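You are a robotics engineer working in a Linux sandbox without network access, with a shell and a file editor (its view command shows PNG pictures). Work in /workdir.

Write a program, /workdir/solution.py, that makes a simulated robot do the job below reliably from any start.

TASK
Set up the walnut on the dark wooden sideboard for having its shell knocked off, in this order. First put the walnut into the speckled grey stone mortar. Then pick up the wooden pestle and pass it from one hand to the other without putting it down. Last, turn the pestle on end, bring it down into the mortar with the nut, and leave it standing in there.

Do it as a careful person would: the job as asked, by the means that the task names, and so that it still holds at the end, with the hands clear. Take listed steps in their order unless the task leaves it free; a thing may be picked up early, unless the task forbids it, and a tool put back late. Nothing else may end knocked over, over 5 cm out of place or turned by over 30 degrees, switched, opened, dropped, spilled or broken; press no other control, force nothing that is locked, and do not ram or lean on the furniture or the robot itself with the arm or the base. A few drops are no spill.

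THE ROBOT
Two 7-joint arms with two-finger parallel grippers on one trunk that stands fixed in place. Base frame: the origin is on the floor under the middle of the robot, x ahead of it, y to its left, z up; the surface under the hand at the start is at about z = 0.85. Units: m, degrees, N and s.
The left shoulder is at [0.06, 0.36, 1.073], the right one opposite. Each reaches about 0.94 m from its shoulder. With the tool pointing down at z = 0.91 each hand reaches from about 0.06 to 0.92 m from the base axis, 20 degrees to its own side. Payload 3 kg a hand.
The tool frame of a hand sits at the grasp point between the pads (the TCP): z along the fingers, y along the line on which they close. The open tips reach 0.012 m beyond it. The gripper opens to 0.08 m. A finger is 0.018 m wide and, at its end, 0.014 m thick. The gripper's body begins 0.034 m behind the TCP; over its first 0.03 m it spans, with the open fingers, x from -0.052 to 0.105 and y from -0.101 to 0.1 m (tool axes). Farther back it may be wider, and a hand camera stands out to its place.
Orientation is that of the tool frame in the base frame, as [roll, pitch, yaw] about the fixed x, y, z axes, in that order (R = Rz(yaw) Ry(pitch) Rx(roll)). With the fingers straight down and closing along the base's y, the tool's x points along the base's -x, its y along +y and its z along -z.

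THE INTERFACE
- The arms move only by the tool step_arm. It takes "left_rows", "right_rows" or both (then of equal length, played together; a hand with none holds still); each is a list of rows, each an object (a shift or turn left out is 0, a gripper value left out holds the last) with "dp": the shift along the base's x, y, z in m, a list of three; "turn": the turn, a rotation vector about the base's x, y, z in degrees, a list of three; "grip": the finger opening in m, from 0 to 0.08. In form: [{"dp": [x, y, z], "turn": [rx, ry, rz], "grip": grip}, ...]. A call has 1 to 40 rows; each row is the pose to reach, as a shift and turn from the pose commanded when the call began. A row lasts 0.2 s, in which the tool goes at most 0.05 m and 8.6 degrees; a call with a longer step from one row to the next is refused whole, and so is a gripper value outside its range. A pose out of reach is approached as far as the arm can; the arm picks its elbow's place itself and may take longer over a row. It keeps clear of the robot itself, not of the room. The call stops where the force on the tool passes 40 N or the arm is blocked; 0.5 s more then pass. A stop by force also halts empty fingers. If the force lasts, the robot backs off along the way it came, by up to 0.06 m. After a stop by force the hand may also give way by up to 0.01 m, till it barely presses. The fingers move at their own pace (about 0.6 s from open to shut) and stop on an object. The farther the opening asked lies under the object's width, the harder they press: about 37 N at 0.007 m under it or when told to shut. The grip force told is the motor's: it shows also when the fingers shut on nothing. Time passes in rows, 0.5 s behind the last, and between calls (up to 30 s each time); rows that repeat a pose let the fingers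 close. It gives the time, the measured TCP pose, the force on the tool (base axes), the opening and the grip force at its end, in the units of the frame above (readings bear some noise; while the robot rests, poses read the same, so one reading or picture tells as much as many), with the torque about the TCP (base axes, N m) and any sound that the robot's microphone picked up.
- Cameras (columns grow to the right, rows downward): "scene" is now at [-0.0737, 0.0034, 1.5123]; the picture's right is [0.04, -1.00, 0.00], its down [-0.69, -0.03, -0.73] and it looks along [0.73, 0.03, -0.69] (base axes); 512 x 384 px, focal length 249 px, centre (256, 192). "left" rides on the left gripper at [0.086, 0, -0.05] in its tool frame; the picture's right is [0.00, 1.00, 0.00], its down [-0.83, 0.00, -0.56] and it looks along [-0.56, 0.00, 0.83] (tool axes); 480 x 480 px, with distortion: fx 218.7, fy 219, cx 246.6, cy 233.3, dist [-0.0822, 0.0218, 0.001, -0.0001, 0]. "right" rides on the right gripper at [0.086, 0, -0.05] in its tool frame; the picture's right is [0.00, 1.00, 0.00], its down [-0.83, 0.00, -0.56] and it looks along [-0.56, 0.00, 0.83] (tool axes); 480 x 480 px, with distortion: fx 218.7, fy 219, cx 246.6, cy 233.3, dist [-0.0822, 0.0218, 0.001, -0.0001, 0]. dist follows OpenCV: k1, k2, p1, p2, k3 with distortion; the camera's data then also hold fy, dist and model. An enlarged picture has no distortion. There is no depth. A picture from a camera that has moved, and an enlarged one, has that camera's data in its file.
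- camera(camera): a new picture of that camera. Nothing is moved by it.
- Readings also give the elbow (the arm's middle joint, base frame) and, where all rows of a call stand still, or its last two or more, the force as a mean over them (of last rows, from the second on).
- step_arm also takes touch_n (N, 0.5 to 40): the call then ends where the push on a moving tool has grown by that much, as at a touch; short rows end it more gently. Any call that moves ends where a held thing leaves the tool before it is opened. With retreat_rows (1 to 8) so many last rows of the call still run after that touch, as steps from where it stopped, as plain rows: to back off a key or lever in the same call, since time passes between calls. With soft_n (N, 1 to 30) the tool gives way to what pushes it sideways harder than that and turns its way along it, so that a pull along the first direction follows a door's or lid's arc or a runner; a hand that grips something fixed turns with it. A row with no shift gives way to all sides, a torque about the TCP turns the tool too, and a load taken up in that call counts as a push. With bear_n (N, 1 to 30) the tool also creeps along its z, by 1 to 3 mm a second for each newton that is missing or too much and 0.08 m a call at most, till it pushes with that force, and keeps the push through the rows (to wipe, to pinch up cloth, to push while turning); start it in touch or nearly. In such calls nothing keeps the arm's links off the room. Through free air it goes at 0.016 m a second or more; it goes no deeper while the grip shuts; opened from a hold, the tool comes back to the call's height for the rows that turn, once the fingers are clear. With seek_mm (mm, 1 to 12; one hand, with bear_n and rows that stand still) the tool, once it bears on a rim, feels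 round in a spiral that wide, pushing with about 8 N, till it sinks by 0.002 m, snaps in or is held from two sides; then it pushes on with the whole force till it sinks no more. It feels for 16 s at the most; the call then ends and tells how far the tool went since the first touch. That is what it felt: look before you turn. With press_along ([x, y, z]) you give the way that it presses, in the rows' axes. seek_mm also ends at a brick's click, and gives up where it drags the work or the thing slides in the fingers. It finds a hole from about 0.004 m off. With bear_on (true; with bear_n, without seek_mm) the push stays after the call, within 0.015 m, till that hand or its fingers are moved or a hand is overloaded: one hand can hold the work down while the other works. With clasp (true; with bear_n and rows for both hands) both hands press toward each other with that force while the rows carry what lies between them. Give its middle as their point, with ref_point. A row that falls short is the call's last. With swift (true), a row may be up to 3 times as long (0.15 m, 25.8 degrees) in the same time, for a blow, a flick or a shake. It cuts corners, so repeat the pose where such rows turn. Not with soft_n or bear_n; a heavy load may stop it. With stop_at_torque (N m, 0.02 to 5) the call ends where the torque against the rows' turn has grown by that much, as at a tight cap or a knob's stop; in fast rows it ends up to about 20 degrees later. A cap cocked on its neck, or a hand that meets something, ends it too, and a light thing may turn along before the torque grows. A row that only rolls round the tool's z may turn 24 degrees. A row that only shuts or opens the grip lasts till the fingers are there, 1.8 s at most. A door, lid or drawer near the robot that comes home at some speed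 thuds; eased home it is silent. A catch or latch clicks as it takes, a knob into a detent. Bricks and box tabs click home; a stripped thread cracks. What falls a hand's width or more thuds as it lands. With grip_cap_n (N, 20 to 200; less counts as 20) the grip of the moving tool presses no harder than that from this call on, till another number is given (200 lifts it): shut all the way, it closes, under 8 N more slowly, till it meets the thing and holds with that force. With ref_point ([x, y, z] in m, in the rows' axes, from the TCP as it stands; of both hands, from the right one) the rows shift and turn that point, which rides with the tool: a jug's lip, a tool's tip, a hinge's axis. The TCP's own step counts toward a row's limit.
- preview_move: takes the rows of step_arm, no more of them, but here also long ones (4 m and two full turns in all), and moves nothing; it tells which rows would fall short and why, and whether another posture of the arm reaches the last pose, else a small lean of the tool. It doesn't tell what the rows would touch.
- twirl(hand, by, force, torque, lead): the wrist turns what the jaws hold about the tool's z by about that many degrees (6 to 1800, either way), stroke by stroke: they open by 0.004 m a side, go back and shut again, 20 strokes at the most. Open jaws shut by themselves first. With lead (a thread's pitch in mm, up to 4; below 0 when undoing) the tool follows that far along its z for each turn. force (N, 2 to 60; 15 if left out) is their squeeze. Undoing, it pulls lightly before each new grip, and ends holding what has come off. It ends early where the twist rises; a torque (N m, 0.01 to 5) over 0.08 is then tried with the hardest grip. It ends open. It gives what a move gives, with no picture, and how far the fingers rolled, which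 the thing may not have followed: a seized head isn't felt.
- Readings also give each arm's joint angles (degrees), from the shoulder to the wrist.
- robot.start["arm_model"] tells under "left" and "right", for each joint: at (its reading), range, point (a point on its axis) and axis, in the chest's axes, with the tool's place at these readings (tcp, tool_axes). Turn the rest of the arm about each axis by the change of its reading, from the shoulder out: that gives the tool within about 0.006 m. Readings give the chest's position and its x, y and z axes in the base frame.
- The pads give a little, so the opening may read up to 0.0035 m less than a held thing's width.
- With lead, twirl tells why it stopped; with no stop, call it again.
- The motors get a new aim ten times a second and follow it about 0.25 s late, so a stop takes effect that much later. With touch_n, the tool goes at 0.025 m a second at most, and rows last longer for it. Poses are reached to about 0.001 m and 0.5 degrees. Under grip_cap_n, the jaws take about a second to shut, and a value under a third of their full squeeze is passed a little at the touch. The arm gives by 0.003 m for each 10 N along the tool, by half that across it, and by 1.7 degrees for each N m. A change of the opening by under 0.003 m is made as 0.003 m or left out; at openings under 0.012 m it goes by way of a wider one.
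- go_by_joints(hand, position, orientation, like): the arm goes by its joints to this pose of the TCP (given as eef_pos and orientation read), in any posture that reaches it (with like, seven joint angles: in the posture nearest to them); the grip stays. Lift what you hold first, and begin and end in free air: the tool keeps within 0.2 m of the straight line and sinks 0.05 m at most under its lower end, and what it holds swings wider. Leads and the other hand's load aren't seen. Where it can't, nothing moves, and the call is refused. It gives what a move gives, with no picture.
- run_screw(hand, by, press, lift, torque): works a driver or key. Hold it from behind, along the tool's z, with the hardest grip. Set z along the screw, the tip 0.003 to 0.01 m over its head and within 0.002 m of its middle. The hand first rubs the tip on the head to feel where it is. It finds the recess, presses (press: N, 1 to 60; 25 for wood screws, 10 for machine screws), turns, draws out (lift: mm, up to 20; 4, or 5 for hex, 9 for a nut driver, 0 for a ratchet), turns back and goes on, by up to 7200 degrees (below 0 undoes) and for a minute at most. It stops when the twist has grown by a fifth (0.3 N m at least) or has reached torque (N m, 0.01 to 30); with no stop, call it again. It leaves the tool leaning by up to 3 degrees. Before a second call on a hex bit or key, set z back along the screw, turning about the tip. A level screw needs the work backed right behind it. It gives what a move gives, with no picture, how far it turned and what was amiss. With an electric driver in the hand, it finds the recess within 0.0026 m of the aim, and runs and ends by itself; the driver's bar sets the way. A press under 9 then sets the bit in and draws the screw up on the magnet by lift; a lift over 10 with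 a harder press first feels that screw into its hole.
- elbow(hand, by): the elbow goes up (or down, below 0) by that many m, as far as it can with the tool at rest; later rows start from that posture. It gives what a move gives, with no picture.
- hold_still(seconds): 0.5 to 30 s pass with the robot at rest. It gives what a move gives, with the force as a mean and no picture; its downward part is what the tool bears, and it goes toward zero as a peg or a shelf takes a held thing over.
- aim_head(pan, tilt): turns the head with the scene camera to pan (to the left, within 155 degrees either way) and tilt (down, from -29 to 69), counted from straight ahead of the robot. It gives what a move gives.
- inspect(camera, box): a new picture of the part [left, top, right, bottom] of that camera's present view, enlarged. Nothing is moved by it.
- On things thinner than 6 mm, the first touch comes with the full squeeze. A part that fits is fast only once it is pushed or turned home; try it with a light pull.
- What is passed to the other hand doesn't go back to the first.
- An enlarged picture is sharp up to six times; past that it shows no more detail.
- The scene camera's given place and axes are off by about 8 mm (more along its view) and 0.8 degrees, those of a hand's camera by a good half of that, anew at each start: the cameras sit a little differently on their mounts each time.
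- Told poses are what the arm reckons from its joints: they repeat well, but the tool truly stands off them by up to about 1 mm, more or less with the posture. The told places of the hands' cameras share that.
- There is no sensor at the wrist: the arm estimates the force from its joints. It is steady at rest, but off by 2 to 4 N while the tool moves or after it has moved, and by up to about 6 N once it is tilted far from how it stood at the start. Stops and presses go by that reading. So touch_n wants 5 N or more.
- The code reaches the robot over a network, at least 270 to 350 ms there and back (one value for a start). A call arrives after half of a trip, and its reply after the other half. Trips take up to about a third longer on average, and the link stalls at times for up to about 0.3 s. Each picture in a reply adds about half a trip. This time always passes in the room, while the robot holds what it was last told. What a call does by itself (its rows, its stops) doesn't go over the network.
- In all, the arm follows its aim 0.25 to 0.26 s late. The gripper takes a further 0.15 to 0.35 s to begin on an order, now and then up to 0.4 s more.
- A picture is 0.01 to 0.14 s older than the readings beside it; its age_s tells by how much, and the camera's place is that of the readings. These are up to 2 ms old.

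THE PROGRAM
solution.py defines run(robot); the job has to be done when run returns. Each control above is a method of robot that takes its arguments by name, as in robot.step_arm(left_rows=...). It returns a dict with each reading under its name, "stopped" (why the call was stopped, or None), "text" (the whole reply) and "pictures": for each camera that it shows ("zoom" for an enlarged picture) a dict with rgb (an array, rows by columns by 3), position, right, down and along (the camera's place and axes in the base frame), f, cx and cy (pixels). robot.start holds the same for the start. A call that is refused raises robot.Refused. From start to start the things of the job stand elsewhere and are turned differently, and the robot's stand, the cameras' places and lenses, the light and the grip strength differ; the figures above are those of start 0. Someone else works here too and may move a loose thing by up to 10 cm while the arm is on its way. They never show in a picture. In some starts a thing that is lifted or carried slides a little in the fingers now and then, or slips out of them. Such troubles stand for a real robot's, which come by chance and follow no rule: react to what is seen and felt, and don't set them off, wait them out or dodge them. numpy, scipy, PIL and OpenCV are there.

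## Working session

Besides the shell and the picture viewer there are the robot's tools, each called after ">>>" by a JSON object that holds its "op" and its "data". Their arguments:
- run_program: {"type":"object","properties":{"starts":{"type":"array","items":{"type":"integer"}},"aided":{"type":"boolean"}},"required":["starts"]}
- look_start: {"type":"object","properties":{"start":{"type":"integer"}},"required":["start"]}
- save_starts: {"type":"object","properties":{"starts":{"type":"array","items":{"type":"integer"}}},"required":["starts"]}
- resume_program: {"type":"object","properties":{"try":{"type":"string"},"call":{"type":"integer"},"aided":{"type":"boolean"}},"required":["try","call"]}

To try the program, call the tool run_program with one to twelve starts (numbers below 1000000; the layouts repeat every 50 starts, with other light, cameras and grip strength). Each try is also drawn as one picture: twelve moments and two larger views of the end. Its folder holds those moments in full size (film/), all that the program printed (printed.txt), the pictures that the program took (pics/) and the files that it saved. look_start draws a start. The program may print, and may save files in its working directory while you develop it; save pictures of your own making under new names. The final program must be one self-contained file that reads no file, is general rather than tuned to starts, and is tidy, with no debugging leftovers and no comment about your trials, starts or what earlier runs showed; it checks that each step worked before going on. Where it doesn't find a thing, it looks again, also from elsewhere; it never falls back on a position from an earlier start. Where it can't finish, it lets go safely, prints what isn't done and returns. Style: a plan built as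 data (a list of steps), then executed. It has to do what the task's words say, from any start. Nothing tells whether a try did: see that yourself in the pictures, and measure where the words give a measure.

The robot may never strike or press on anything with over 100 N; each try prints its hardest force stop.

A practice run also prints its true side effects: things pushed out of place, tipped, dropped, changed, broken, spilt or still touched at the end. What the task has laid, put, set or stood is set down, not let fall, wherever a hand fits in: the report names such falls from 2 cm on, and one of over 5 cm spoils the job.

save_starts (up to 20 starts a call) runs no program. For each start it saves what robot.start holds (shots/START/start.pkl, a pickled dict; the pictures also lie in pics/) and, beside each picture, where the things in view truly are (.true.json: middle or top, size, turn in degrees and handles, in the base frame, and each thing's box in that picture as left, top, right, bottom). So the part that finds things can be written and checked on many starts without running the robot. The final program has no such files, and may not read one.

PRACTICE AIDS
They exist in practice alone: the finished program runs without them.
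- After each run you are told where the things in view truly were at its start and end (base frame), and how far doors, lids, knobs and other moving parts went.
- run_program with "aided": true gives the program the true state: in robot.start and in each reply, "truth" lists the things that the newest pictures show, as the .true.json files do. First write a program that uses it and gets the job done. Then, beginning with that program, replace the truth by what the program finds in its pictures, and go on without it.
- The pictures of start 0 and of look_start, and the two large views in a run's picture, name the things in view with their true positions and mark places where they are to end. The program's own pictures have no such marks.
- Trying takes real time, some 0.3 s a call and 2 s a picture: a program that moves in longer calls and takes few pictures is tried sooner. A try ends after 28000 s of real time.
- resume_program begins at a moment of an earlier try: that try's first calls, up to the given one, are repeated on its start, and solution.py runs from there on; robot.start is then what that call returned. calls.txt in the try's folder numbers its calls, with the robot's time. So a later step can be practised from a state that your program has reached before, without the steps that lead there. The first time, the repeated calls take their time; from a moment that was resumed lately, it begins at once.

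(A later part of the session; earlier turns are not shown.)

```bash
cd /workdir && cat p4_hand.py
```

```text
# ------------------------------------------------------------------ the hands

class Setback(Exception):
    """A step didn't work out; its text says what was seen or felt."""


class Impasse(Setback):
    """Nothing can be done as things lie; only a few new looks are worth it."""


# One way to do something: how the thing is held, the hand's roll about it, the poses to go through
# and, once it has been tried on the model, the hand and its first posture.
Option = namedtuple("Option", "cost hold across poses hand posture", defaults=(None, None))


def cheapest(options):
    return min(filter(None, options), key=lambda option: option.cost, default=None)


class Hand:
    """One arm with its gripper and camera: plans its moves, makes them and checks them."""

    def __init__(self, robot, readings, room, side):
        self.robot, self.readings, self.room, self.side = robot, readings, room, side
        self.outward = 1 if side == "left" else -1
        chest = Pose(np.array(readings["chest position"]), np.array(readings["chest axes"]).T)
        self.arm = Arm(readings["arm_model"][side], chest, -self.outward)
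        self.rest = facing((0.42, 0.52 * self.outward, TOP + 0.3), 0, 0)
        self.parked = self.arm.follow(self.posture, path(self.pose, self.rest))[-1]
        self.other = None
        self.load, self.hold = None, None       # what it carries, and how (tool frame)
        self.way_out = []                       # poses that lead back into free air
        self.came_from = self.pose              # where its last big turn began
        self.missed = []                        # poses that it has failed to get to
        self.mount_error, self.mount_quality = np.zeros(4), 0.0

    @property
    def pose(self):
        angles = self.readings[f"{self.side}_orientation"]
        return Pose(np.array(self.readings[f"{self.side}_eef_pos"]),
                    Rotation.from_euler("xyz", angles, degrees=True).as_matrix())

    @property
    def opening(self):
        return float(self.readings[f"{self.side}_opening"])

    @property
    def posture(self):
        return self.arm.posture(np.array(self.readings[f"{self.side}_joint angles"]))

    def clearances(self, postures, opening, without, other):
        """Free space round the arm, the hand and its load in each posture, given the other arm's posture."""
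        other_links, other_boxes = self.other.arm.links(other), hand_boxes(self.other.opening)
        for posture in postures:
            links, tool = self.arm.links(posture), posture.tool
            points = tool.p + hand_points(opening) @ tool.R.T
            centres, radii = np.vstack([links.centres, points]), np.append(links.radii, np.zeros(len(points)))
            if self.load:
                half, radius = BULK[self.load]
                load = beads(to_base(tool, self.hold), half - radius)
                centres, radii = np.vstack([centres, load]), np.append(radii, np.full(len(load), radius))
                points = np.vstack([points, load - 0.006 * Z])
            distances = np.minimum.reduce([self.room.distance(centres, without),
                                           box_distance((centres - other.tool.p) @ other.tool.R, other_boxes),
                                           (cdist(centres, other_links.centres) - other_links.radii).min(-1)])
            yield min((distances - radii).min(), (links.centres[:, 2] - links.radii).min() - TOP, over_top(points))

    def route(self, goal, opening, then=()):
        """A free way to the goal from which the arm can go on through further poses, or None.

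        A load is carried low and over the top, so that it comes to no harm if it slips.
        """
        start, best = self.posture, (None, -np.inf)
        for poses in routes(self.pose, goal, 0.035):
            postures = self.arm.follow(start, poses + through([goal, *then], 0.035))
            if not postures:
                continue
            postures = [start] + postures[:len(poses)]
            places = np.array([posture.tool.p for posture in postures])
            spaces = np.array(list(self.clearances(postures, opening, (), self.other.posture)))
            near_ends = [spaces[end] - 0.003 + 0.1 * length(flat(places - places[end])) for end in (0, -1)]
            spare = (spaces - np.minimum(np.minimum(*near_ends), 0.018 if self.load else 0.03)).min()
            if self.load:
                insets = self.room.board.inset(places, wall=1)
                spare = min(spare, 0.2 * (insets.min() + 0.005 - min(0.1, insets[0], insets[-1])))
            if spare >= 0:
                return poses
            if spaces.min() >= min(0.01, spaces[0] - 0.003, max(spaces[-1] - 0.003, 0.003)):
                best = better(best, (poses, spare))
        return best[0]

    def rehearse(self, option, opening, without, other, least_space):
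        """The option with the cost of its nearness to joint limits and obstacles added; None if it can't be done."""
        first, last = option.poses[0], option.poses[-1]
        points = last.p + hand_points(opening) @ last.R.T
        if min(self.room.distance(points, without).min(), over_top(points)) < least_space:
            return None
        for long_way in (False, True):
            postures = self.arm.follow(self.posture, path(self.pose, first, 0.12, long_way) + option.poses[1:])
            if postures:
                postures = postures[-len(option.poses):]
                space = min(self.clearances(postures, opening, without, other))
                leeway = min(map(self.arm.leeway, postures))
                motion = np.abs(postures[0].angles - self.posture.angles).max()
                misses = sum(length(pose.p - last.p) < 0.06 and length(turn_between(pose.R, last.R)) < 12
                             for pose in self.missed)
                if space >= least_space:
                    strain = 4 * penalty(space, 0.035) + 2 * penalty(leeway, 20) + motion / 600 + 3 * misses
                    return option._replace(cost=option.cost + strain, hand=self, posture=postures[0])
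        return None

    def choose(self, options, opening, without=(), other=None, routed=False, least_space=0.006):
        """The cheapest option that can be done, or None. The other arm counts as parked unless given."""
        best = None
        for option in sorted(options, key=lambda option: option.cost):
            if option.cost >= (best.cost if best else np.inf) - 0.2:
                break
            option = self.rehearse(option, opening, without, other or self.other.parked, least_space)
            if cheapest([best, option]) is not best and (
                    not routed or self.route(option.poses[0], opening, option.poses[1:])):
                best = option
        return best

    def _step(self, rows, **limits):
        self.readings.update(self.robot.step_arm(**{f"{self.side}_rows": rows}, **limits))
        self.check_load()
        self.other.check_load()
        return self.readings["stopped"]

    def squeezes(self):
        return self.readings[f"{self.side}_gripper_force"] > 6

    def check_load(self):
        if self.load and not self.squeezes():
            name, self.load = self.load, None
            raise Setback(f"the {name} has left the {self.side} hand")

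    def follow(self, poses, opening=None, **limits):
        """Go through the poses; tells whether the robot stopped the hand on the way."""
        grip = {} if opening is None else {"grip": opening}
        while poses:
            start, rows = self.pose, []
            for pose in poses[:40]:
                twist = turn_between(start.R, pose.R)
                if length(twist) > 140:
                    break
                rows.append({"dp": (pose.p - start.p).tolist(), "turn": twist.tolist(), **grip})
            goal, poses = poses[len(rows) - 1], poses[len(rows):]
            if self._step(rows, **limits):
                return True
            if length(goal.p - self.pose.p) > 0.006 or length(turn_between(goal.R, self.pose.R)) > 2.5:
                self.missed.append(goal)
                raise Setback(f"the {self.side} hand fell short of its goal")
        return False

    def travel(self, goal, opening=None, then=()):
        """Go to a pose through free air. Where there is no way, one remedy after another is tried."""
        remedies = [self.go_back, self.raise_elbow]
        if not self.other.load and goal is not self.rest:
            remedies.insert(0, self.other.park)
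        while not (poses := self.route(goal, opening or self.opening, then)):
            if not remedies:
                raise Setback(f"the {self.side} hand has no free way")
            remedies.pop(0)()
        if length(turn_between(self.pose.R, goal.R)) > 30:
            self.came_from = self.pose
        if self.follow(poses, opening):
            raise Setback(f"the {self.side} hand was stopped on its way")

    def go_back(self):
        """Undo the last big turn of the hand, above all loose things."""
        place = at_height(self.came_from.p, max(self.came_from.p[2], TOP + 0.2))
        self.follow(self.route(Pose(place, self.came_from.R), self.opening))

    def feel(self, goals, force=10):
        """Go slowly in straight lines; tells whether the hand touched something first."""
        return self.follow(through([self.pose, *goals], 0.005), touch_n=force)

    def edge_in(self, *goals):
        self.way_out.insert(0, self.pose)
        if self.feel(goals):
            self.missed.append(goals[-1])
            raise Setback(f"the {self.side} hand touched something on its way in")

    def glide(self, *goals):
        """Go in straight lines through space that is known to be free."""
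        if self.follow(through([self.pose, *goals], 0.018)):
            raise Setback(f"the {self.side} hand was stopped on its way")

    def back_out(self):
        goals, self.way_out = self.way_out, []
        self.glide(*goals)

    def raise_elbow(self):
        if abs(self.posture.angles[2]) > 25:
            self.readings.update(self.robot.elbow(hand=self.side, by=0.1))

    def is_parked(self):
        return length(self.rest.p - self.pose.p) < 0.02

    def park(self):
        if not self.is_parked():
            self.travel(self.rest)
            if not self.other.load:
                self.raise_elbow()

    def open(self, opening):
        self.load = None
        self._step([{"grip": opening}])

    def shut_on(self, name, hold):
        """Close the fingers to well under the thing's width, and check that they have it."""
        before, width = self.opening, RIM_OUTER - RIM_INNER
        if name != "mortar":
            hold, width = Thing(hold.centre * [1, 0, 1], hold.axis), 2 * radius_at(name, -hold.centre @ hold.axis)
        self._step([{"grip": width - 0.007}])
        if abs(self.opening - width) > 0.0055 or not self.squeezes():
            width = self.opening
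            self.open(min(before, 0.08))
            raise Setback(f"the {self.side} fingers shut to {1000 * width:.0f} mm, which is not the {name}")
        self.load, self.hold = name, hold
        self.room.things.pop(name, None)

    def look(self):
        """Take a picture; with the fingers wide open it also shows how the camera sits on its mount."""
        picture = self.robot.camera(camera=self.side)["pictures"][self.side]
        if self.opening > 0.078 and self.mount_quality < 0.95:
            error, quality = find_mount_error(picture, self.pose, 0.08)
            if quality > max(0.5, self.mount_quality):
                self.mount_error, self.mount_quality = error, quality
        view = View(picture, self.pose, self.opening, self.mount_error)
        view.balance(self.room.top_points())
        return view

    def past_load(self, view):
        """The view with what this hand carries masked out."""
        shape = silhouette(view, self.load, to_base(self.pose, self.hold))
        view.covered = cv2.dilate(shape, np.ones((7, 7), np.uint8))
        return view
```

```bash
cd /workdir && sed -n 1,300p p5_job.py
```

```text
# -------------------------------------------------------------------- the job

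# Places to look from; the first two go together and show the whole sideboard.
LOOKOUTS = [("left", facing((0.44, 0.22, TOP + 0.35), -8, 8)),
            ("right", facing((0.44, -0.16, TOP + 0.35), 20, 8)),
            ("right", facing((0.64, -0.16, TOP + 0.33), 0, 28)),
            ("left", facing((0.64, 0.12, TOP + 0.33), 0, 28)),
            ("left", facing((0.6, 0.22, TOP + 0.27), -75, 12)),
            ("right", facing((0.6, -0.22, TOP + 0.27), 75, 12)),
            ("right", facing((0.42, 0.0, TOP + 0.27), 10, 0))]
HEAD, WAIST = 0.05, -0.044      # where along the pestle the giving and the taking hand grip it

# Ways to hold things, each with a cost: the less, the better.
WALNUT_HOLDS = [(abs(lean) / 40 + 60 * abs(aside), held(180 + lean, 0, depth, aside))
                for (lean, depth), aside in product(((0, 0.001), (10, 0.001), (-10, 0.001), (20, 0.002), (-20, 0.002),
                                                     (30, 0.003), (-30, 0.002), (-42, 0.002), (35, 0.007)),
                                                    (0, 0.012, -0.012))]
HEAD_HOLDS = [(cost, held(slant, HEAD, -0.001)) for cost, slant in
              ((0, 90), (0.3, 102), (0.5, 78), (1, 113), (1.3, 66), (1.5, -112), (2, -122))]
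SLIDE_HOLDS = [(abs(abs(slant) - 90) / 30, held(slant, along, 0.004))
               for along, slant in product((HEAD, 0.01, WAIST), (90, -90, 113, -113, 67, -67, 55, -125))]
RAKE_HOLDS = [(3, Thing(np.array([side * gap, -end * along, 0.001]), end * Y))
              for (along, gap), side, end in product(((-0.018, 0.0245), (0.025, 0.03)), (1, -1), (1, -1))]
RIM_HOLDS = [(0, held(180, 0.033, 0, side * (RIM_INNER + RIM_OUTER) / 2)) for side in (1, -1)]
OPENING = {"walnut": 0.07, "pestle": 0.056, "mortar": 0.04}


class Job:
    """The two hands, the room and the steps that PLAN strings together."""

    def __init__(self, robot):
        self.robot, self.room, self.readings = robot, Room(), dict(robot.start)
        self.hands = {side: Hand(robot, self.readings, self.room, side) for side in ("left", "right")}
        self.hands["left"].other, self.hands["right"].other = self.hands["right"], self.hands["left"]
        self.sharpness = dict.fromkeys(PROFILE, 0)      # how well each thing was seen
        self.mortar_home = None  # where the mortar stood, if it has been slid aside
        self.nut_error = 1e-6 * X       # where the nut in the mortar was felt, from where it is seen
        self.taker = None       # the hand that the pestle is passed to
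        self.passed = False     # whether it has held the pestle on its own
        self.most_lean = 25     # a pestle that leans more than this is stood anew

    def holder(self, name):
        return next((hand for hand in self.hands.values() if hand.load == name), None)

    def wait(self, seconds):
        self.readings.update(self.robot.hold_still(seconds=seconds))

    # Looking

    def note(self, view):
        """Enter what a view shows into the room, unless it was seen better before; gives the names."""
        things = self.room.things
        names = [name for name in PROFILE if not self.holder(name) and not self.room.in_mortar(name)]
        seen = set()
        for name, (thing, quality) in find_things(view, self.room.board, names).items():
            sharpness = view.scale(thing.centre) * quality ** 4
            if name in things and apart(thing, things[name]) > 0.02:
                faint = quality < 0.7 and sharpness < self.sharpness[name]
                far = length(thing.centre - things[name].centre) > 0.12
                if faint or far or not view.shows(beads(things[name], 0.01)).any():
                    continue
                del things[name]
            if name not in things or sharpness > 0.7 * self.sharpness[name]:
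                things[name], self.sharpness[name] = thing, sharpness
            seen.add(name)
        return seen

    def look_into_mortar(self, views, name):
        """Whether the views show this thing in the mortar; if so, its place is entered."""
        find = find_nut_in_mortar if name == "walnut" else find_pestle_in_mortar
        thing = find(views, self.room.things["mortar"])
        if thing:
            self.room.things[name] = thing
        return thing is not None

    def peer(self):
        """A view down into the mortar, as steep as can be; or None."""
        mortar = self.room.things["mortar"].centre
        poses = [facing(at_height(mortar + beyond * X, TOP + height), heading, lean) for heading, (beyond, lean), height
                 in product(range(-60, 61, 30), ((0.04, 0), (0, 0), (-0.02, 10), (-0.04, 20)), (0.24, 0.3))]
        ways = [Option(angle_between(pose.p + pose.R @ CAMERA - mortar, Z) / 8, None, None, [pose]) for pose in poses]
        first, second = sorted(self.hands.values(), key=Hand.is_parked)
        way = first.choose(ways, 0.08) or second.choose(ways, 0.08)
        if way is None:
            return None
        way.hand.other.park()
        way.hand.travel(way.poses[0], 0.08)
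        view = way.hand.look()
        self.note(view)
        return view

    def post_watch(self, hand, other):
        """Bring a free hand to where it sees the mortar from the side, clear of this posture of the other arm."""
        target = at_height(self.room.things["mortar"].centre, RIM + 0.04)
        ways = []
        for heading, lean, distance in product((25, 45, 65, 85, 105), (10, 24), (0.32, 0.39, 0.46)):
            pose = looking_at(target, -heading * hand.outward, lean, distance)
            ways.append(Option(8 * distance + abs(pose.R[:, 1] @ other.tool.R[:, 1]), None, None, [pose]))
        way = hand.choose(ways, 0.08, other=other, routed=True, least_space=0.035)
        if way:
            hand.travel(way.poses[0], 0.08)
        else:
            hand.park()

    def watch(self, hand):
        """The view of the mortar from the side, past the other hand."""
        view = hand.look()
        view.hands.append((hand.other.pose, hand.other.opening))
        return register(view, self.room.things["mortar"], self.room.board)

    def search(self, *names):
        """Look from one place after another, and into the mortar, till all these things are found."""
        def missing():
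            return [name for name in names if name not in self.room.things]
        nearest_first = sorted(LOOKOUTS[:2], key=lambda lookout: self.hands[lookout[0]].is_parked())
        for number, (side, pose) in enumerate(nearest_first + LOOKOUTS[2:]):
            hand = self.hands[side]
            if missing() and not hand.other.load:
                hand.other.park()
                if hand.route(pose, 0.08):
                    hand.travel(pose, None if hand.load else 0.08)
                    self.note(hand.look())
            if number % 4 == 1 and missing() and "mortar" in self.room.things:
                view = self.peer()
                for name in missing() if view else ():
                    self.look_into_mortar([view], name)
        if missing():
            raise Impasse(f"the {missing()[0]} is not to be seen")

    def sight(self, views, name, leeway):
        """Find a thing again in new views, and check that it is still about where it was."""
        before = self.room.things[name]
        seen = name in self.note(views[-1])
        if self.room.in_mortar(name):
            seen = self.look_into_mortar(views, name)
        else:
            thing, quality = fit(views, name, self.room.things[name], resting(name), 0.01, self.room.board)
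            if quality > 0.5:
                self.room.things[name], seen = thing, True
        if not seen:
            del self.room.things[name]
            raise Setback(f"the {name} is no longer where it was")
        thing = self.room.things[name]
        if apart(thing, before) > leeway:
            raise Setback(f"the {name} is {100 * length(thing.centre - before.centre):.0f} cm from where it was")
        return thing

    def survey(self):
        """Find the sideboard and the things on it."""
        views = []
        inner_first = sorted(LOOKOUTS[:2], key=lambda lookout: abs(self.hands[lookout[0]].pose.p[1]))
        for side, pose in inner_first + LOOKOUTS[:1:-1]:
            if len(views) >= 2:
                self.hands[side].other.park()
            self.hands[side].travel(pose, 0.08)
            views.append(self.hands[side].look())
            self.room.board = find_board(views) if len(views) >= 2 else None
            if self.room.board:
                break
        else:
            raise Impasse("the sideboard is not to be seen")
        for view in views:
            self.note(view)
        self.search("mortar", "walnut", "pestle")

    # Ways to grip and to put down

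    @staticmethod
    def grips(thing, holds, every=15):
        """Options to get at a thing with these holds, from all sides but below."""
        for (cost, hold), across in product(holds, around(thing.axis, every)):
            pose = pose_for(hold, thing, across)
            if pose.R[2, 2] < -0.3:
                yield Option(cost + 3 * abs(pose.R[2, 1]), hold, across, [hover(pose), pose])

    def ways_into_mortar(self, start):
        """Options to bring the walnut from this place to beside the mortar, over it and as low into it as can be."""
        mortar = self.room.things["mortar"]
        for lean, heading in product((0, -6, 6, -12, 12, -18, 18), range(0, 360, 15)):
            pose = reach_into(mortar, facing(mortar.centre, heading, lean).R, 0.04)
            above = backed(pose, RIM + 0.036 - pose.p[2])
            for cost, side in ((0, unit(flat(start - mortar.centre))), (0.3, -X)):
                yield Option(cost + abs(lean) / 6, None, None, [shifted(above, 0.075 * side), above, pose])

    def ways_to_stand(self, hold):
        """Options to stand the pestle in the mortar when it is held like this."""
        standing = Thing(at_height(self.room.things["mortar"].centre, FLOOR + 0.074), -Z)
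        for across in around(Z, 10):
            pose = pose_for(hold, standing, across)
            ahead = unit(flat(pose.R[:, 2]))
            if ahead[0] > 0:
                yield Option(1 - ahead[0], hold, across,
                             [shifted(pose, rise * Z + advance * ahead)
                              for rise, advance in ((0.085, -0.08), (0.08, 0.012), (0, 0.02), (0, -0.02))])

    def waist_holds(self, hand):
        """Holds at the pestle's waist with which this hand can stand it in the mortar."""
        holds = []
        for cost, slant, depth in ((0, 35, 0.002), (0.6, 48, 0.002), (2, 62, 0.003), (4, 74, 0.002)):
            way = hand.choose(self.ways_to_stand(held(-slant, WAIST, depth)), 0.05, ("pestle", "walnut"))
            if way:
                holds.append((cost + way.cost, way.hold))
        return holds

    def close_in(self, grip, name):
        """Bring the open fingers to a thing, looking at it again on the way."""
        hand = grip.hand
        hand.other.park()
        hand.travel(grip.poses[0], OPENING[name], grip.poses[1:])
        for distance, leeway in ((0.045, 0.025), (0, 0.01)):
            goal = pose_for(grip.hold, self.sight([hand.look()], name, leeway), grip.across)
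            if not hand.rehearse(grip._replace(poses=[goal]), OPENING[name], [name], hand.other.posture, -0.003):
                raise Setback(f"the way to the {name} is not free")
            hand.edge_in(backed(goal, distance))

    def take(self, grip, name):
        """Grip a thing; from a narrow place, draw it out the way that the hand came."""
        hand = grip.hand
        self.close_in(grip, name)
        thing, inside = self.room.things[name], self.room.in_mortar(name)
        hand.shut_on(name, grip.hold)
        if inside:
            hand.way_out = [shifted(hand.pose, 0.04 * Z - 0.07 * thing.axis)]
        elif min(hand.clearances([hand.posture], hand.opening, (), hand.other.posture)) > 0.015:
            hand.way_out = []
        hand.back_out()

    def shift(self, way, name):
        """Slide a thing over the top: in the fingers, or with a rake's hold before them."""
        hand = way.hand
        self.close_in(way, name)
        try:
            if abs(way.hold.axis[1]) < 0.7:
                hand.shut_on(name, way.hold)
            hand.feel([shifted(way.poses[-1], hand.pose.p - way.poses[1].p)], 25 if name == "mortar" else 12)
        finally:
            hand.open(OPENING[name])
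            hand.way_out = [hover(hand.pose)]
            self.room.things[name] = Thing(at_height(to_base(hand.pose, way.hold).centre, MIDDLE[name]),
                                           Z if name == "mortar" else hand.pose.R @ way.hold.axis)
        hand.back_out()
        self.sight([hand.look()], name, np.inf)

    def set_down(self, hand):
        """Lay what the hand carries on a free spot that both hands reach."""
        name, spots = hand.load, self.room.top_points()
        space = np.minimum(self.room.distance(spots + 0.015 * Z), self.room.board.inset(spots))
        merit = np.minimum(space, BULK[name][0] + 0.06) - 0.1 * length(flat(spots) - 0.55 * X)
        spot = at_height(spots[np.argmax(merit)], MIDDLE[name] + 0.003)
        # A hold that leaves no room under the hand lays the pestle's head down and keeps its handle a little up.
        lying = [(0, Thing(spot, Z))] if name == "walnut" else [
            (20 * dip, Thing(spot + 0.06 * dip * Z, unit(axis - dip * Z)))
            for axis, dip in product(around(Z, 30), (0, 0.15, 0.3))]
        ways = [way for cost, thing in lying for way in self.grips(thing, [(cost, hand.hold)], 30)]
        way = hand.choose(ways, OPENING[name], other=hand.other.posture, routed=True)
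        if way is None:
            raise Setback(f"there is no place to put the {name} down")
        above, goal = way.poses
        hand.travel(above, then=[goal])
        hand.way_out = [above]
        hand.feel([goal, shifted(goal, -0.004 * Z)], 6)
        self.room.things[name] = to_base(hand.pose, hand.hold)
        hand.open(OPENING[name])
        hand.back_out()

    # The walnut

    def walnut_grip(self, least_space):
        """The best grip on the walnut, with a hand that can also reach into the mortar if there is one."""
        grips, choices = list(self.grips(self.room.things["walnut"], WALNUT_HOLDS, 6)), []
        for hand in self.hands.values():
            grip = hand.choose(grips, OPENING["walnut"], ["walnut"], least_space=least_space)
            if grip:
                onward = hand.choose(self.ways_into_mortar(grip.poses[0].p), 0.04, ["mortar"])
                choices.append(grip._replace(cost=grip.cost + (onward.cost if onward else 8)))
        return cheapest(choices)

    def way_to_slide_mortar(self, shift):
        """The best option to slide the mortar by its rim, or None; it follows best when drawn or pushed straight."""
        ways = [way._replace(cost=3 * length(np.cross(way.across, unit(shift))),
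                             poses=way.poses + [shifted(way.poses[1], shift)])
                for way in self.grips(self.room.things["mortar"], RIM_HOLDS)]
        return cheapest(hand.choose(ways, OPENING["mortar"], ["mortar"]) for hand in self.hands.values())

    def make_room(self):
        """Where the walnut lies too close behind the mortar, slide the mortar aside by as little as will do."""
        things = self.room.things
        mortar = things["mortar"]
        away = unit(flat(mortar.centre - things["walnut"].centre))
        for distance, angle in product((0.04, 0.08, 0.12), (0, 30, -30, 60, -60, 90, -90)):
            shift = distance * turn(Z, angle) @ away
            things["mortar"] = Thing(mortar.centre + shift, Z)
            track = at_height(mortar.centre + np.outer((0.5, 1), shift), TOP + 0.02)
            helps = (self.room.distance(track, ["mortar"]).min() > RIM_OUTER + 0.005
                     and self.room.board.inset(track).min() > RIM_OUTER and self.walnut_grip(0.01))
            things["mortar"] = mortar
            if helps and (way := self.way_to_slide_mortar(shift)):
                self.mortar_home = self.mortar_home or mortar
                self.shift(way, "mortar")
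                return
```

```bash
cd /workdir && sed -n 301,600p p5_job.py; cat dev_tail.py; cat lg.sh
```

```text
    def restore_mortar(self):
        for _ in range(3 if self.mortar_home else 0):
            self.search("mortar")
            shift = self.mortar_home.centre - self.room.things["mortar"].centre
            if length(shift) < 0.02:
                self.mortar_home = None
                return
            if way := self.way_to_slide_mortar(shift):
                self.shift(way, "mortar")

    def grip_walnut(self):
        self.search("mortar", "walnut")
        if self.room.in_mortar("walnut"):
            return
        grip = self.walnut_grip(0.006)
        if not grip:
            self.make_room()
        for least_space in (0.006, 0.002, -0.002):      # the hand feels its way in, so a tight fit may be tried
            grip = grip or self.walnut_grip(least_space)
        if not grip:
            self.room.things.clear()
            raise Impasse("neither hand can get at the walnut")
        self.take(grip, "walnut")

    def put_walnut(self):
        hand = self.holder("walnut")
        if hand is None:
            return
        self.search("mortar")
        hand.other.park()
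        way = hand.choose(self.ways_into_mortar(hand.pose.p), 0.04, ["mortar"], routed=True)
        if way is None:
            self.set_down(hand)
            raise Setback(f"the {hand.side} hand doesn't reach into the mortar")
        hand.travel(way.poses[0], then=way.poses[1:])
        before = self.room.things["mortar"]
        mortar = self.sight([hand.past_load(hand.look())], "mortar", 0.015)
        above, goal = (shifted(pose, mortar.centre - before.centre) for pose in way.poses[1:])
        hand.way_out = [above]
        hand.glide(above, backed(goal, 0.022))
        hand.edge_in(goal)
        # Off the middle, the nut leaves room for the pestle.
        hand.feel([shifted(goal, np.copysign(0.009, goal.R[0, 0]) * flat(goal.R[:, 0]))], 5)
        hand.open(hand.opening + 0.006)
        self.wait(0.5)
        hand.back_out()

    def check_walnut(self):
        self.search("mortar")
        self.room.things.pop("walnut", None)
        view = self.peer()
        if not (view and self.look_into_mortar([view], "walnut")):
            raise Setback("the walnut is not to be seen in the mortar")

    # The pestle

    def best_grip(self, pestle, holds):
        return cheapest(hand.choose(self.grips(pestle, holds[hand]), OPENING["pestle"], ["pestle"]) for hand in holds)

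    def ways_to_shift(self, pestle, holds):
        """Options to slide or rake the pestle over the top to where it can be gripped, or has more room."""
        sideways = unit(np.cross(pestle.axis, Z))
        slid, raked = list(self.grips(pestle, SLIDE_HOLDS, 180)), list(self.grips(pestle, RAKE_HOLDS, 5))
        for bearing, distance, angle in product(range(0, 360, 45), (0.035, 0.08), (0, -50, 50)):
            shift, twist = distance * turn(Z, bearing) @ sideways, turn(Z, angle)
            target = Thing(pestle.centre + shift, twist @ pestle.axis)
            ends = beads(pestle, 0.06), beads(target, 0.06)
            spaces = [self.room.distance(points, ["pestle"]).min() for points in np.linspace(*ends, 5)]
            if min(spaces) < min(spaces[0], 0.035) or self.room.board.inset(ends[1]).min() < 0.035:
                continue
            grip = self.best_grip(target, holds)
            cost = (grip.cost if grip else 40 - 100 * spaces[-1]) + 5 * distance + abs(angle) / 100
            pushing = [way for way in raked if angle == 0 and way.poses[1].R[2, 2] < -0.75
                       and angle_between(flat(way.across * way.hold.centre[0]), shift) < 20]
            for way in slid + pushing:
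                end = pose_for(way.hold, target, twist @ way.across)
                yield way._replace(cost=cost + way.cost, poses=way.poses + path(way.poses[1], end, 0.1))

    def fetch_pestle(self, holds):
        """Grip the pestle with one of these hands and holds, if need be after moving it into the open."""
        for shifts_left in (3, 2, 1, 0):
            pestle = self.room.things["pestle"]
            grip, shift = self.best_grip(pestle, holds), None
            if shifts_left and not grip and not self.room.in_mortar("pestle"):
                ways = list(self.ways_to_shift(pestle, holds))
                shift = cheapest(hand.choose(ways, OPENING["pestle"], ["pestle"]) for hand in holds)
            if not shift:
                break
            self.shift(shift, "pestle")
        if grip:
            self.take(grip, "pestle")
        return grip is not None

    def grip_pestle(self):
        """Once the pestle has been passed on, the hand that took it picks it up again if it can."""
        self.search("mortar", "pestle")
        if self.passed:
            if self.room.lean() < self.most_lean or self.fetch_pestle({self.taker: self.waist_holds(self.taker)}):
                return
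            if self.room.in_mortar("pestle"):
                return
        holds = {}
        for hand in [self.taker.other] if self.taker else self.hands.values():
            onward = min((cost for cost, _ in self.waist_holds(hand.other)), default=np.inf)
            holds[hand] = [(cost + onward, hold) for cost, hold in HEAD_HOLDS]
        if not self.fetch_pestle(holds):
            del self.room.things["pestle"]
            raise Impasse("neither hand can get at the pestle")

    def measure_hold(self, hand, views):
        """See how the pestle lies in this hand."""
        pestle = find_held_pestle(views, hand.pose, hand.hold)
        if pestle is None:
            raise Setback(f"the pestle is not to be made out in the {hand.side} hand")
        hand.hold = to_tool(hand.pose, pestle)
        return pestle

    def ways_to_offer(self, giver, holds):
        """Options to hold the pestle out to the other hand, low over a free patch of the top."""
        for x, y, heading in product((0.47, 0.53, 0.59), (-0.14, -0.07, 0, 0.07, 0.14), (0, 20)):
            axis = turn(Z, -heading * giver.outward) @ Y * giver.outward
            below = beads(Thing(np.array([x, y, MIDDLE["pestle"]]), axis), 0.06)
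            space = min(self.room.distance(below).min(), self.room.board.inset(below).min())
            for height in (0.1, 0.14, 0.19):
                pestle = Thing(np.array([x, y, TOP + height]), axis)
                ways = self.grips(pestle, [(3 * penalty(space, 0.12) + 10 * height, giver.hold)], 180)
                way = giver.choose([way._replace(poses=way.poses[1:]) for way in ways], OPENING["pestle"])
                grip = way and giver.other.choose(self.grips(pestle, holds), 0.05, other=way.posture)
                if grip:
                    yield way._replace(cost=way.cost + grip.cost)

    def pass_pestle(self):
        giver = self.holder("pestle")
        if giver in (None, self.taker):
            return
        self.search("mortar")
        taker = giver.other
        taker.park()
        holds = self.waist_holds(taker)
        offer = giver.choose(self.ways_to_offer(giver, holds), OPENING["pestle"], routed=True)
        if offer:
            giver.travel(offer.poses[0])
        grips = self.grips(to_base(giver.pose, giver.hold), holds)
        grip = offer and taker.choose(grips, 0.05, other=giver.posture, routed=True)
        if grip is None:
            giver.missed.append(giver.pose)
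            self.set_down(giver)
            raise Setback(f"the {taker.side} hand can't get at the pestle's handle")
        taker.travel(grip.poses[0], 0.05, grip.poses[1:])
        goal = pose_for(grip.hold, self.measure_hold(giver, [giver.look(), taker.look()]), grip.across)
        if not taker.rehearse(grip._replace(poses=[goal]), 0.05, (), giver.posture, 0):
            raise Setback("the way to the pestle's handle is not free")
        taker.edge_in(backed(goal, 0.05), goal)
        taker.shut_on("pestle", grip.hold)
        self.taker, taker.way_out = taker, []
        giver.way_out = [shifted(backed(giver.pose, 0.05), 0.04 * giver.pose.R @ giver.hold.axis)]
        giver.open(OPENING["pestle"])
        giver.back_out()
        self.passed = True

    def lower_pestle(self, hand, across):
        """The head goes down beside the nut and follows the bowl inward, easing the nut aside."""
        middle = self.room.things["mortar"].centre
        away = flat(middle - self.room.things["walnut"].centre - self.nut_error)
        heights = np.array([-0.012, 0.002, 0.012, 0.028])
        asides = np.minimum([0.016, 0.016, 0.022, 0.026], max(0.04 - length(away), 0.016))

        def upright(aside, height):
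            foot = at_height(middle + aside * unit(away), FLOOR + height)
            return pose_for(hand.hold, Thing(foot + 0.074 * Z, -Z), across)
        hand.way_out, height = [upright(0.01, 0.085)], 0.035
        hand.glide(upright(0.01, 0.08), upright(0.018, 0.043))
        for _ in range(4):
            levels = [height + 0.001, *heights[heights < height][::-1]]
            if not hand.feel([upright(np.interp(level, heights, asides), level) for level in levels], 6):
                break
            height = hand.pose.p[2] - upright(0, 0).p[2]
            if height < 0.007:
                return
            if height > 0.026:      # at the nut's top: the nut lies nearer than it looked
                asides[-1] += 0.002
                self.nut_error += 0.002 * unit(away)
            else:
                asides -= 0.002
        raise Setback("the pestle has not met the mortar's floor")

    def stand_pestle(self):
        hand = self.holder("pestle")
        if hand is None:
            return
        self.search("mortar")
        ways, watcher = list(self.ways_to_stand(hand.hold)), hand.other
        way = hand.choose(ways, 0.05, ("mortar", "walnut"))
        if way is None:
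            watcher.park()
            self.set_down(hand)
            raise Setback(f"the {hand.side} hand can't bring the pestle over the mortar")
        self.post_watch(watcher, way.posture)
        way = hand.choose(ways, 0.05, ("mortar", "walnut"), watcher.posture, routed=True) or way
        hand.travel(way.poses[0], then=way.poses[1:])
        if watcher.is_parked():
            self.post_watch(watcher, hand.posture)
        own, side = hand.look(), self.watch(watcher)
        self.measure_hold(hand, [own, side])
        self.sight([hand.past_load(own), side], "mortar", 0.025)
        self.look_into_mortar([own], "walnut")
        self.lower_pestle(hand, way.across)
        self.room.things["pestle"] = to_base(hand.pose, hand.hold)
        hand.way_out = [backed(hand.pose, 0.09)]
        hand.open(hand.opening + 0.005)
        self.wait(1)
        hand.open(0.05)
        hand.back_out()

    def check_pestle(self):
        """A pestle that leans far is stood anew; each time, a little more lean is let pass."""
        self.wait(1.5)
        if not self.look_into_mortar([self.taker.look(), self.watch(self.taker.other)], "pestle"):
            del self.room.things["pestle"]
            raise Setback("the pestle is not to be seen in the mortar")
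        if self.room.lean() > self.most_lean + 4:
            self.most_lean += 4
            raise Setback(f"the pestle leans by {self.room.lean():.0f} degrees")

    def clear_hands(self):
        for hand in self.hands.values():
            hand.park()

    def recover(self):
        """Bring both hands back into free air, and give what has fallen time to come to rest."""
        self.wait(0.5)
        for hand in self.hands.values():
            for action in (hand.check_load, hand.back_out):
                try:
                    action()
                except (Setback, self.robot.Refused) as trouble:
                    print(f"While backing out: {trouble}.")

    def let_go(self):
        """Put down what is still held and draw back, as far as that can be done."""
        for hand in sorted(self.hands.values(), key=lambda hand: bool(hand.load)):
            try:
                if hand.load:
                    self.set_down(hand)
                hand.park()
            except (Setback, self.robot.Refused) as trouble:
                print(f"While letting go: {trouble}.")


Step = namedtuple("Step", "words action thing")
PLAN = [Step("find the things", Job.survey, None),
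        Step("grip the walnut", Job.grip_walnut, "walnut"),
        Step("put the walnut into the mortar", Job.put_walnut, "walnut"),
        Step("slide the mortar back if it was moved", Job.restore_mortar, "walnut"),
        Step("see that the walnut lies in the mortar", Job.check_walnut, "walnut"),
        Step("grip the pestle", Job.grip_pestle, "pestle"),
        Step("lift the pestle and pass it to the other hand", Job.pass_pestle, "pestle"),
        Step("stand the pestle in the mortar", Job.stand_pestle, "pestle"),
        Step("see that the pestle stays standing", Job.check_pestle, "pestle"),
        Step("take the hands clear", Job.clear_hands, None)]
MOST_SETBACKS = 23


def run(robot):
    job, number, setbacks = Job(robot), 0, 0
    while number < len(PLAN) and setbacks <= MOST_SETBACKS:
        step = PLAN[number]
        try:
            step.action(job)
            number += 1
        except (Setback, robot.Refused) as trouble:
            print(f"Setback at '{step.words}': {trouble}.")
            setbacks += 6 if isinstance(trouble, Impasse) else 1
            job.recover()
            if step.thing:
                # Go on from gripping the thing, or from the step after that if it is still held.
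                number = [other.thing for other in PLAN].index(step.thing) + bool(job.holder(step.thing))
    if number < len(PLAN):
        job.let_go()
        print("Not done: " + "; ".join(step.words for step in PLAN[number:]) + ".")
    else:
        print("Done: the walnut is in the mortar, and the pestle has changed hands and stands in it.")


# ================================ development logging (not part of the final program)
import pickle as _pk, time as _time, traceback as _tb
np.set_printoptions(precision=1, suppress=True, linewidth=220)
_N = {'walnut': 'walnut', 'boxwood pestle': 'pestle', 'mortar': 'mortar', 'beeswax tin': 'tin', 'felt polishing block': 'block'}
_T, _LOG, _J = {}, [], []
import builtins as _b
def print(*a):
    s = ' '.join(map(str, a)); _J.append(s)
    if not s.startswith((' ', '==')): _b.print(s[:110] if 'Trace' not in s else s[-600:])
class _Rec:
    def __init__(s, r): s._r = r; s.start = r.start; s.Refused = r.Refused; s.n = 0; s._up(r.start)
    def _up(s, rep):
        for t in rep.get('truth') or []:
            if t['name'] in _N and 'centre' in t: _T[_N[t['name']]] = t
    def __getattr__(s, k):
        f = getattr(s._r, k)
        def g(**kw):
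            s.n += 1; rep = f(**kw); old = dict(_T); s._up(rep)
            ch = ' '.join(f"{n}@{t['centre']}/{t['yaw']:.0f}/{t['tilt']}" for n, t in _T.items() if n not in old or length(np.array(t['centre']) - old[n]['centre']) > 0.0012 or (n=='pestle' and t['tilt'] != old[n]['tilt']))
            if k == 'step_arm':
                h = 'left' if 'left_rows' in kw else 'right'
                print(f"  {s.n} t{rep['t']:.0f} {h[0].upper()} n{len(kw[h+'_rows'])} {np.round(np.array(rep[h+'_eef_pos'])*1000).astype(int)} o{rep[h+'_opening']*1000:.1f}/{rep[h+'_gripper_force']:.0f} F{np.array(rep[h+'_ft_force'])} q{np.round(rep[h+'_joint angles']).astype(int)}", ('STOP ' + rep['stopped'][:90]) if rep['stopped'] else '', ch, rep.get('sound', ''))
            elif ch: print(f"  {s.n} {k}", ch)
            return rep
        return g
def _err(n, t):
    if n not in _T or t is None: return f'{n}:{None if t is None else np.round(t.centre*1000)}'
    o = f"{n}:{(t.centre - _T[n]['centre']) * 1000}"
    if n == 'pestle': o += f" yaw {np.degrees(np.arctan2(t.axis[1], t.axis[0])):.1f}/{_T[n]['yaw']} tilt {np.degrees(np.arcsin(abs(t.axis[2]))):.1f}/{_T[n]['tilt']}"
    return o
def _wrap(owner, name, after):
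    get, put = (owner.get, owner.__setitem__) if isinstance(owner, dict) else (lambda n: getattr(owner, n), lambda n, v: setattr(owner, n, v))
    f = get(name)
    def g(*a, **k):
        t0 = _time.process_time(); r = f(*a, **k); after(r, _time.process_time() - t0, *a, **k); return r
    put(name, g)
def _look(v, dt, h):
    v.n = h.robot.n
    _LOG.append(dict(n=h.robot.n, side=h.side, pose=tuple(h.pose), opening=h.opening, mount=h.mount_error, mq=h.mount_quality, truth=dict(_T), load=h.load, hold=h.hold and tuple(h.hold),
                     other=(tuple(h.other.pose), h.other.opening, h.other.load, h.other.hold and tuple(h.other.hold)), things={k: tuple(t) for k, t in h.room.things.items()},
                     board=h.room.board and (h.room.board.origin, h.room.board.axes[:, 0])))
    print(f'  {v.n} look {h.side}' + (f' mount {h.mount_error*[1000,1000,1000,1]} q{h.mount_quality:.2f}' if h.opening > .078 else ''))
_wrap(Hand, 'look', _look)
_wrap(globals(), 'find_things', lambda r, dt, *a: print('     found', ' '.join(_err(n, t) + f'({q:.2f})' for n, (t, q) in r.items()), f'{dt:.1f}s'))
_wrap(globals(), 'find_nut_in_mortar', lambda r, dt, *a: print('     in mortar', _err('walnut', r)))
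_wrap(globals(), 'find_pestle_in_mortar', lambda r, dt, *a: print('     in mortar', _err('pestle', r), r and np.round(angle_between(r.axis, -Z), 1)))
_wrap(globals(), 'find_held_pestle', lambda r, dt, v, pose, hold, *a: print('     held', _err('pestle', r), r and (to_tool(pose, r).centre * 1000, round(float(np.degrees(np.arctan2(*to_tool(pose, r).axis[::2]))), 1), round(float(np.degrees(to_tool(pose, r).axis[1])), 1)), f'{dt:.1f}s'))
_run = run
def run(robot):
    rec = _Rec(robot)
    def named(st):
        def act(job):
            print(f'== {st.words} (cpu {_time.process_time():.0f}s)'); st.action(job)
        return st._replace(action=act)
    PLAN[:] = [named(st) for st in PLAN]
    try: _run(rec)
    except Exception: print(_tb.format_exc())
    finally: _pk.dump(_LOG, open('looks.pkl', 'wb')); open('log.txt', 'w').write('\n'.join(_J) + '\n')
#!/bin/sh
# lg.sh run [from-pattern] : compact log
sed -e 's/ \+/ /g' -e 's/q\[[^]]*\]//' -e 's/STOP stopped in row \([0-9]*\) ([a-z ]*): the \(.\{18\}\).\{0,36\}/STOP r\1 \2/' -e 's/ tin:[^)]*)//' -e 's/ [0-9.]*s$//' -e 's/array//' /workdir/runs/$1/log.txt | sed -n "/${2:-==}/,\$p" | grep -v '^ [0-9]* look [a-z]*$' | cut -c1-170
```

```bash
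cd /workdir && grep -n "" runs/021_start25/log.txt | sed -n '/stand the/,$p' | cut -c1-230 | head -40; echo; ./lg.sh 021_start28 'put the' | head -16
```

```text
54:== stand the pestle in the mortar (cpu 26s)
55:  39 t114 R n10 [ 640   37 1150] o80.1/0 F[-1.  -3.2 -0.4] q[  9  18  28  89  -1  58 -34]   
56:Setback at 'stand the pestle in the mortar': the right hand fell short of its goal.
57:== lift the pestle and pass it to the other hand (cpu 26s)
58:== stand the pestle in the mortar (cpu 26s)
59:  41 t117 R n2 [ 623   12 1213] o80.1/0 F[-0.4 -0.8 -1.9] q[  4  10  28  94  10  58 -37]   
60:  42 t123 L n25 [ 657  244 1065] o20.7/36 F[-1.4 -2.8 -0.5] q[  -5    0   16  131    7   18 -162]  pestle@[0.654, 0.233, 1.022]/-106/96 
61:  43 t125 L n3 [ 665  275 1079] o20.7/36 F[-1.1 -1.7 -1.4] q[  -7   -1   14  132  -16   15 -159]  pestle@[0.667, 0.275, 1.033]/-24/91 
62:  44 look left
63:  45 look right mount [ 2.  -0.9 -4.6  0.4] q1.00
64:     held pestle:[ 0.3  0.  -0.4] yaw -1.2/-24.0 tilt 88.5/91 (array([-24.6,   0.3,  39.1]), -33.7, 0.3) 0.2s
65:     found mortar:[ 0.1 -0.3  0. ](0.72) 0.8s
66:     in mortar walnut:[ 1.2 -1.4  0.5]
67:  46 t130 L n7 [ 728  277 1037] o20.7/36 F[-0.3 -1.9 -0.5] q[  -5   13   11  120  -23   15 -154]  pestle@[0.728, 0.278, 0.992]/-148/90 
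68:  47 t134 L n15 [731 277 994] o20.7/37 F[-1.1 -2.1 -0.3] q[  -3   18    8  120  -28   11 -150] STOP stopped in row 15 (left hand): the force on the tool changed by as much as was asked; the  walnut@[0.764, 0.276, 0.889]/66/0 pe
69:  48 t136 L n1 [731 277 994] o25.5/0 F[-1.3 -1.9 -0.2] q[  -3   18    8  120  -28   11 -150]  pestle@[0.729, 0.278, 0.948]/-8/91 
70:  49 hold_still pestle@[0.729, 0.278, 0.948]/-7/90
71:  50 t139 L n1 [731 277 994] o49.5/0 F[-1.3 -1.9 -0.2] q[  -3   18    8  120  -28   11 -150]   
72:  51 t141 L n5 [ 682  277 1068] o49.5/0 F[ 0.6 -0.9  0.5] q[  -7    3   14  128  -17   16 -159]   
73:== see that the pestle stays standing (cpu 28s)
74:  53 look left
75:  54 look right mount [ 2.  -0.9 -4.6  0.4] q1.00
76:     in mortar pestle:[ 2.2 -3.6  1. ] yaw -68.0/-7.0 tilt 87.6/90 2.4
77:== take the hands clear (cpu 28s)
78:  55 t150 L n24 [ 485  459 1129] o49.5/0 F[ 0.3 -3.1  2. ] q[-27 -27  12 139   9  60 -66]   
79:  56 t152 L n8 [ 420  520 1150] o49.5/0 F[ 1.6 -1.9  0.7] q[-40 -31  14 136   7  74 -30]   
80:  57 t157 R n17 [ 419 -520 1150] o80.1/0 F[ 0.3  0.9 -1.3] q[-26 -30   2 137   1  73 -25]   
81:Done: the walnut is in the mortar, and the pestle has changed hands and stands in it.

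== put the walnut into the mortar (cpu 10s)
 13 t34 R n7 [778 -51 973] o33.3/34 F[-0.5 1.5 1.7]  walnut@[0.778, -0.052, 0.972]/74/28 
 found
 15 t37 R n7 [820 21 941] o33.3/34 F[-0.3 1.3 3. ]  walnut@[0.82, 0.02, 0.939]/74/28 
 16 t39 R n5 [826 22 919] o33.3/35 F[-0.5 1.4 3.9]  walnut@[0.826, 0.021, 0.917]/74/28 
 17 t40 R n2 [835 25 919] o33.3/34 F[0.3 1.2 0.1]  walnut@[0.835, 0.024, 0.918]/74/28 
 18 t42 R n1 [835 24 920] o39.2/0 F[-0.3 0.2 1.9]  walnut@[0.839, 0.025, 0.891]/74/9 
 20 t45 R n4 [810 18 973] o39.2/0 F[-0.5 0.7 1.3]  
== slide the mortar back if it was moved (cpu 11s)
== see that the walnut lies in the mortar (cpu 11s)
 21 t47 R n6 [ 777 19 1150] o79.8/0 F[0.9 1.3 1.5]  
 22 look right mount [ 6.5 3.7 -0.9 -0.2] q1.00
 found mortar:[2.8 1.5 0. ](0.93) pestle:[ 1.2 0.9 -0. ] yaw -68.6/-69.0 tilt 2.6/2(0.95)
 in mortar walnut:[ 4.6 -0.8 -1.5]
== grip the pestle (cpu 13s)
 23 t55 R n19 [ 420 -520 1151] o79.8/0 F[0.4 1.6 0.5]  
```

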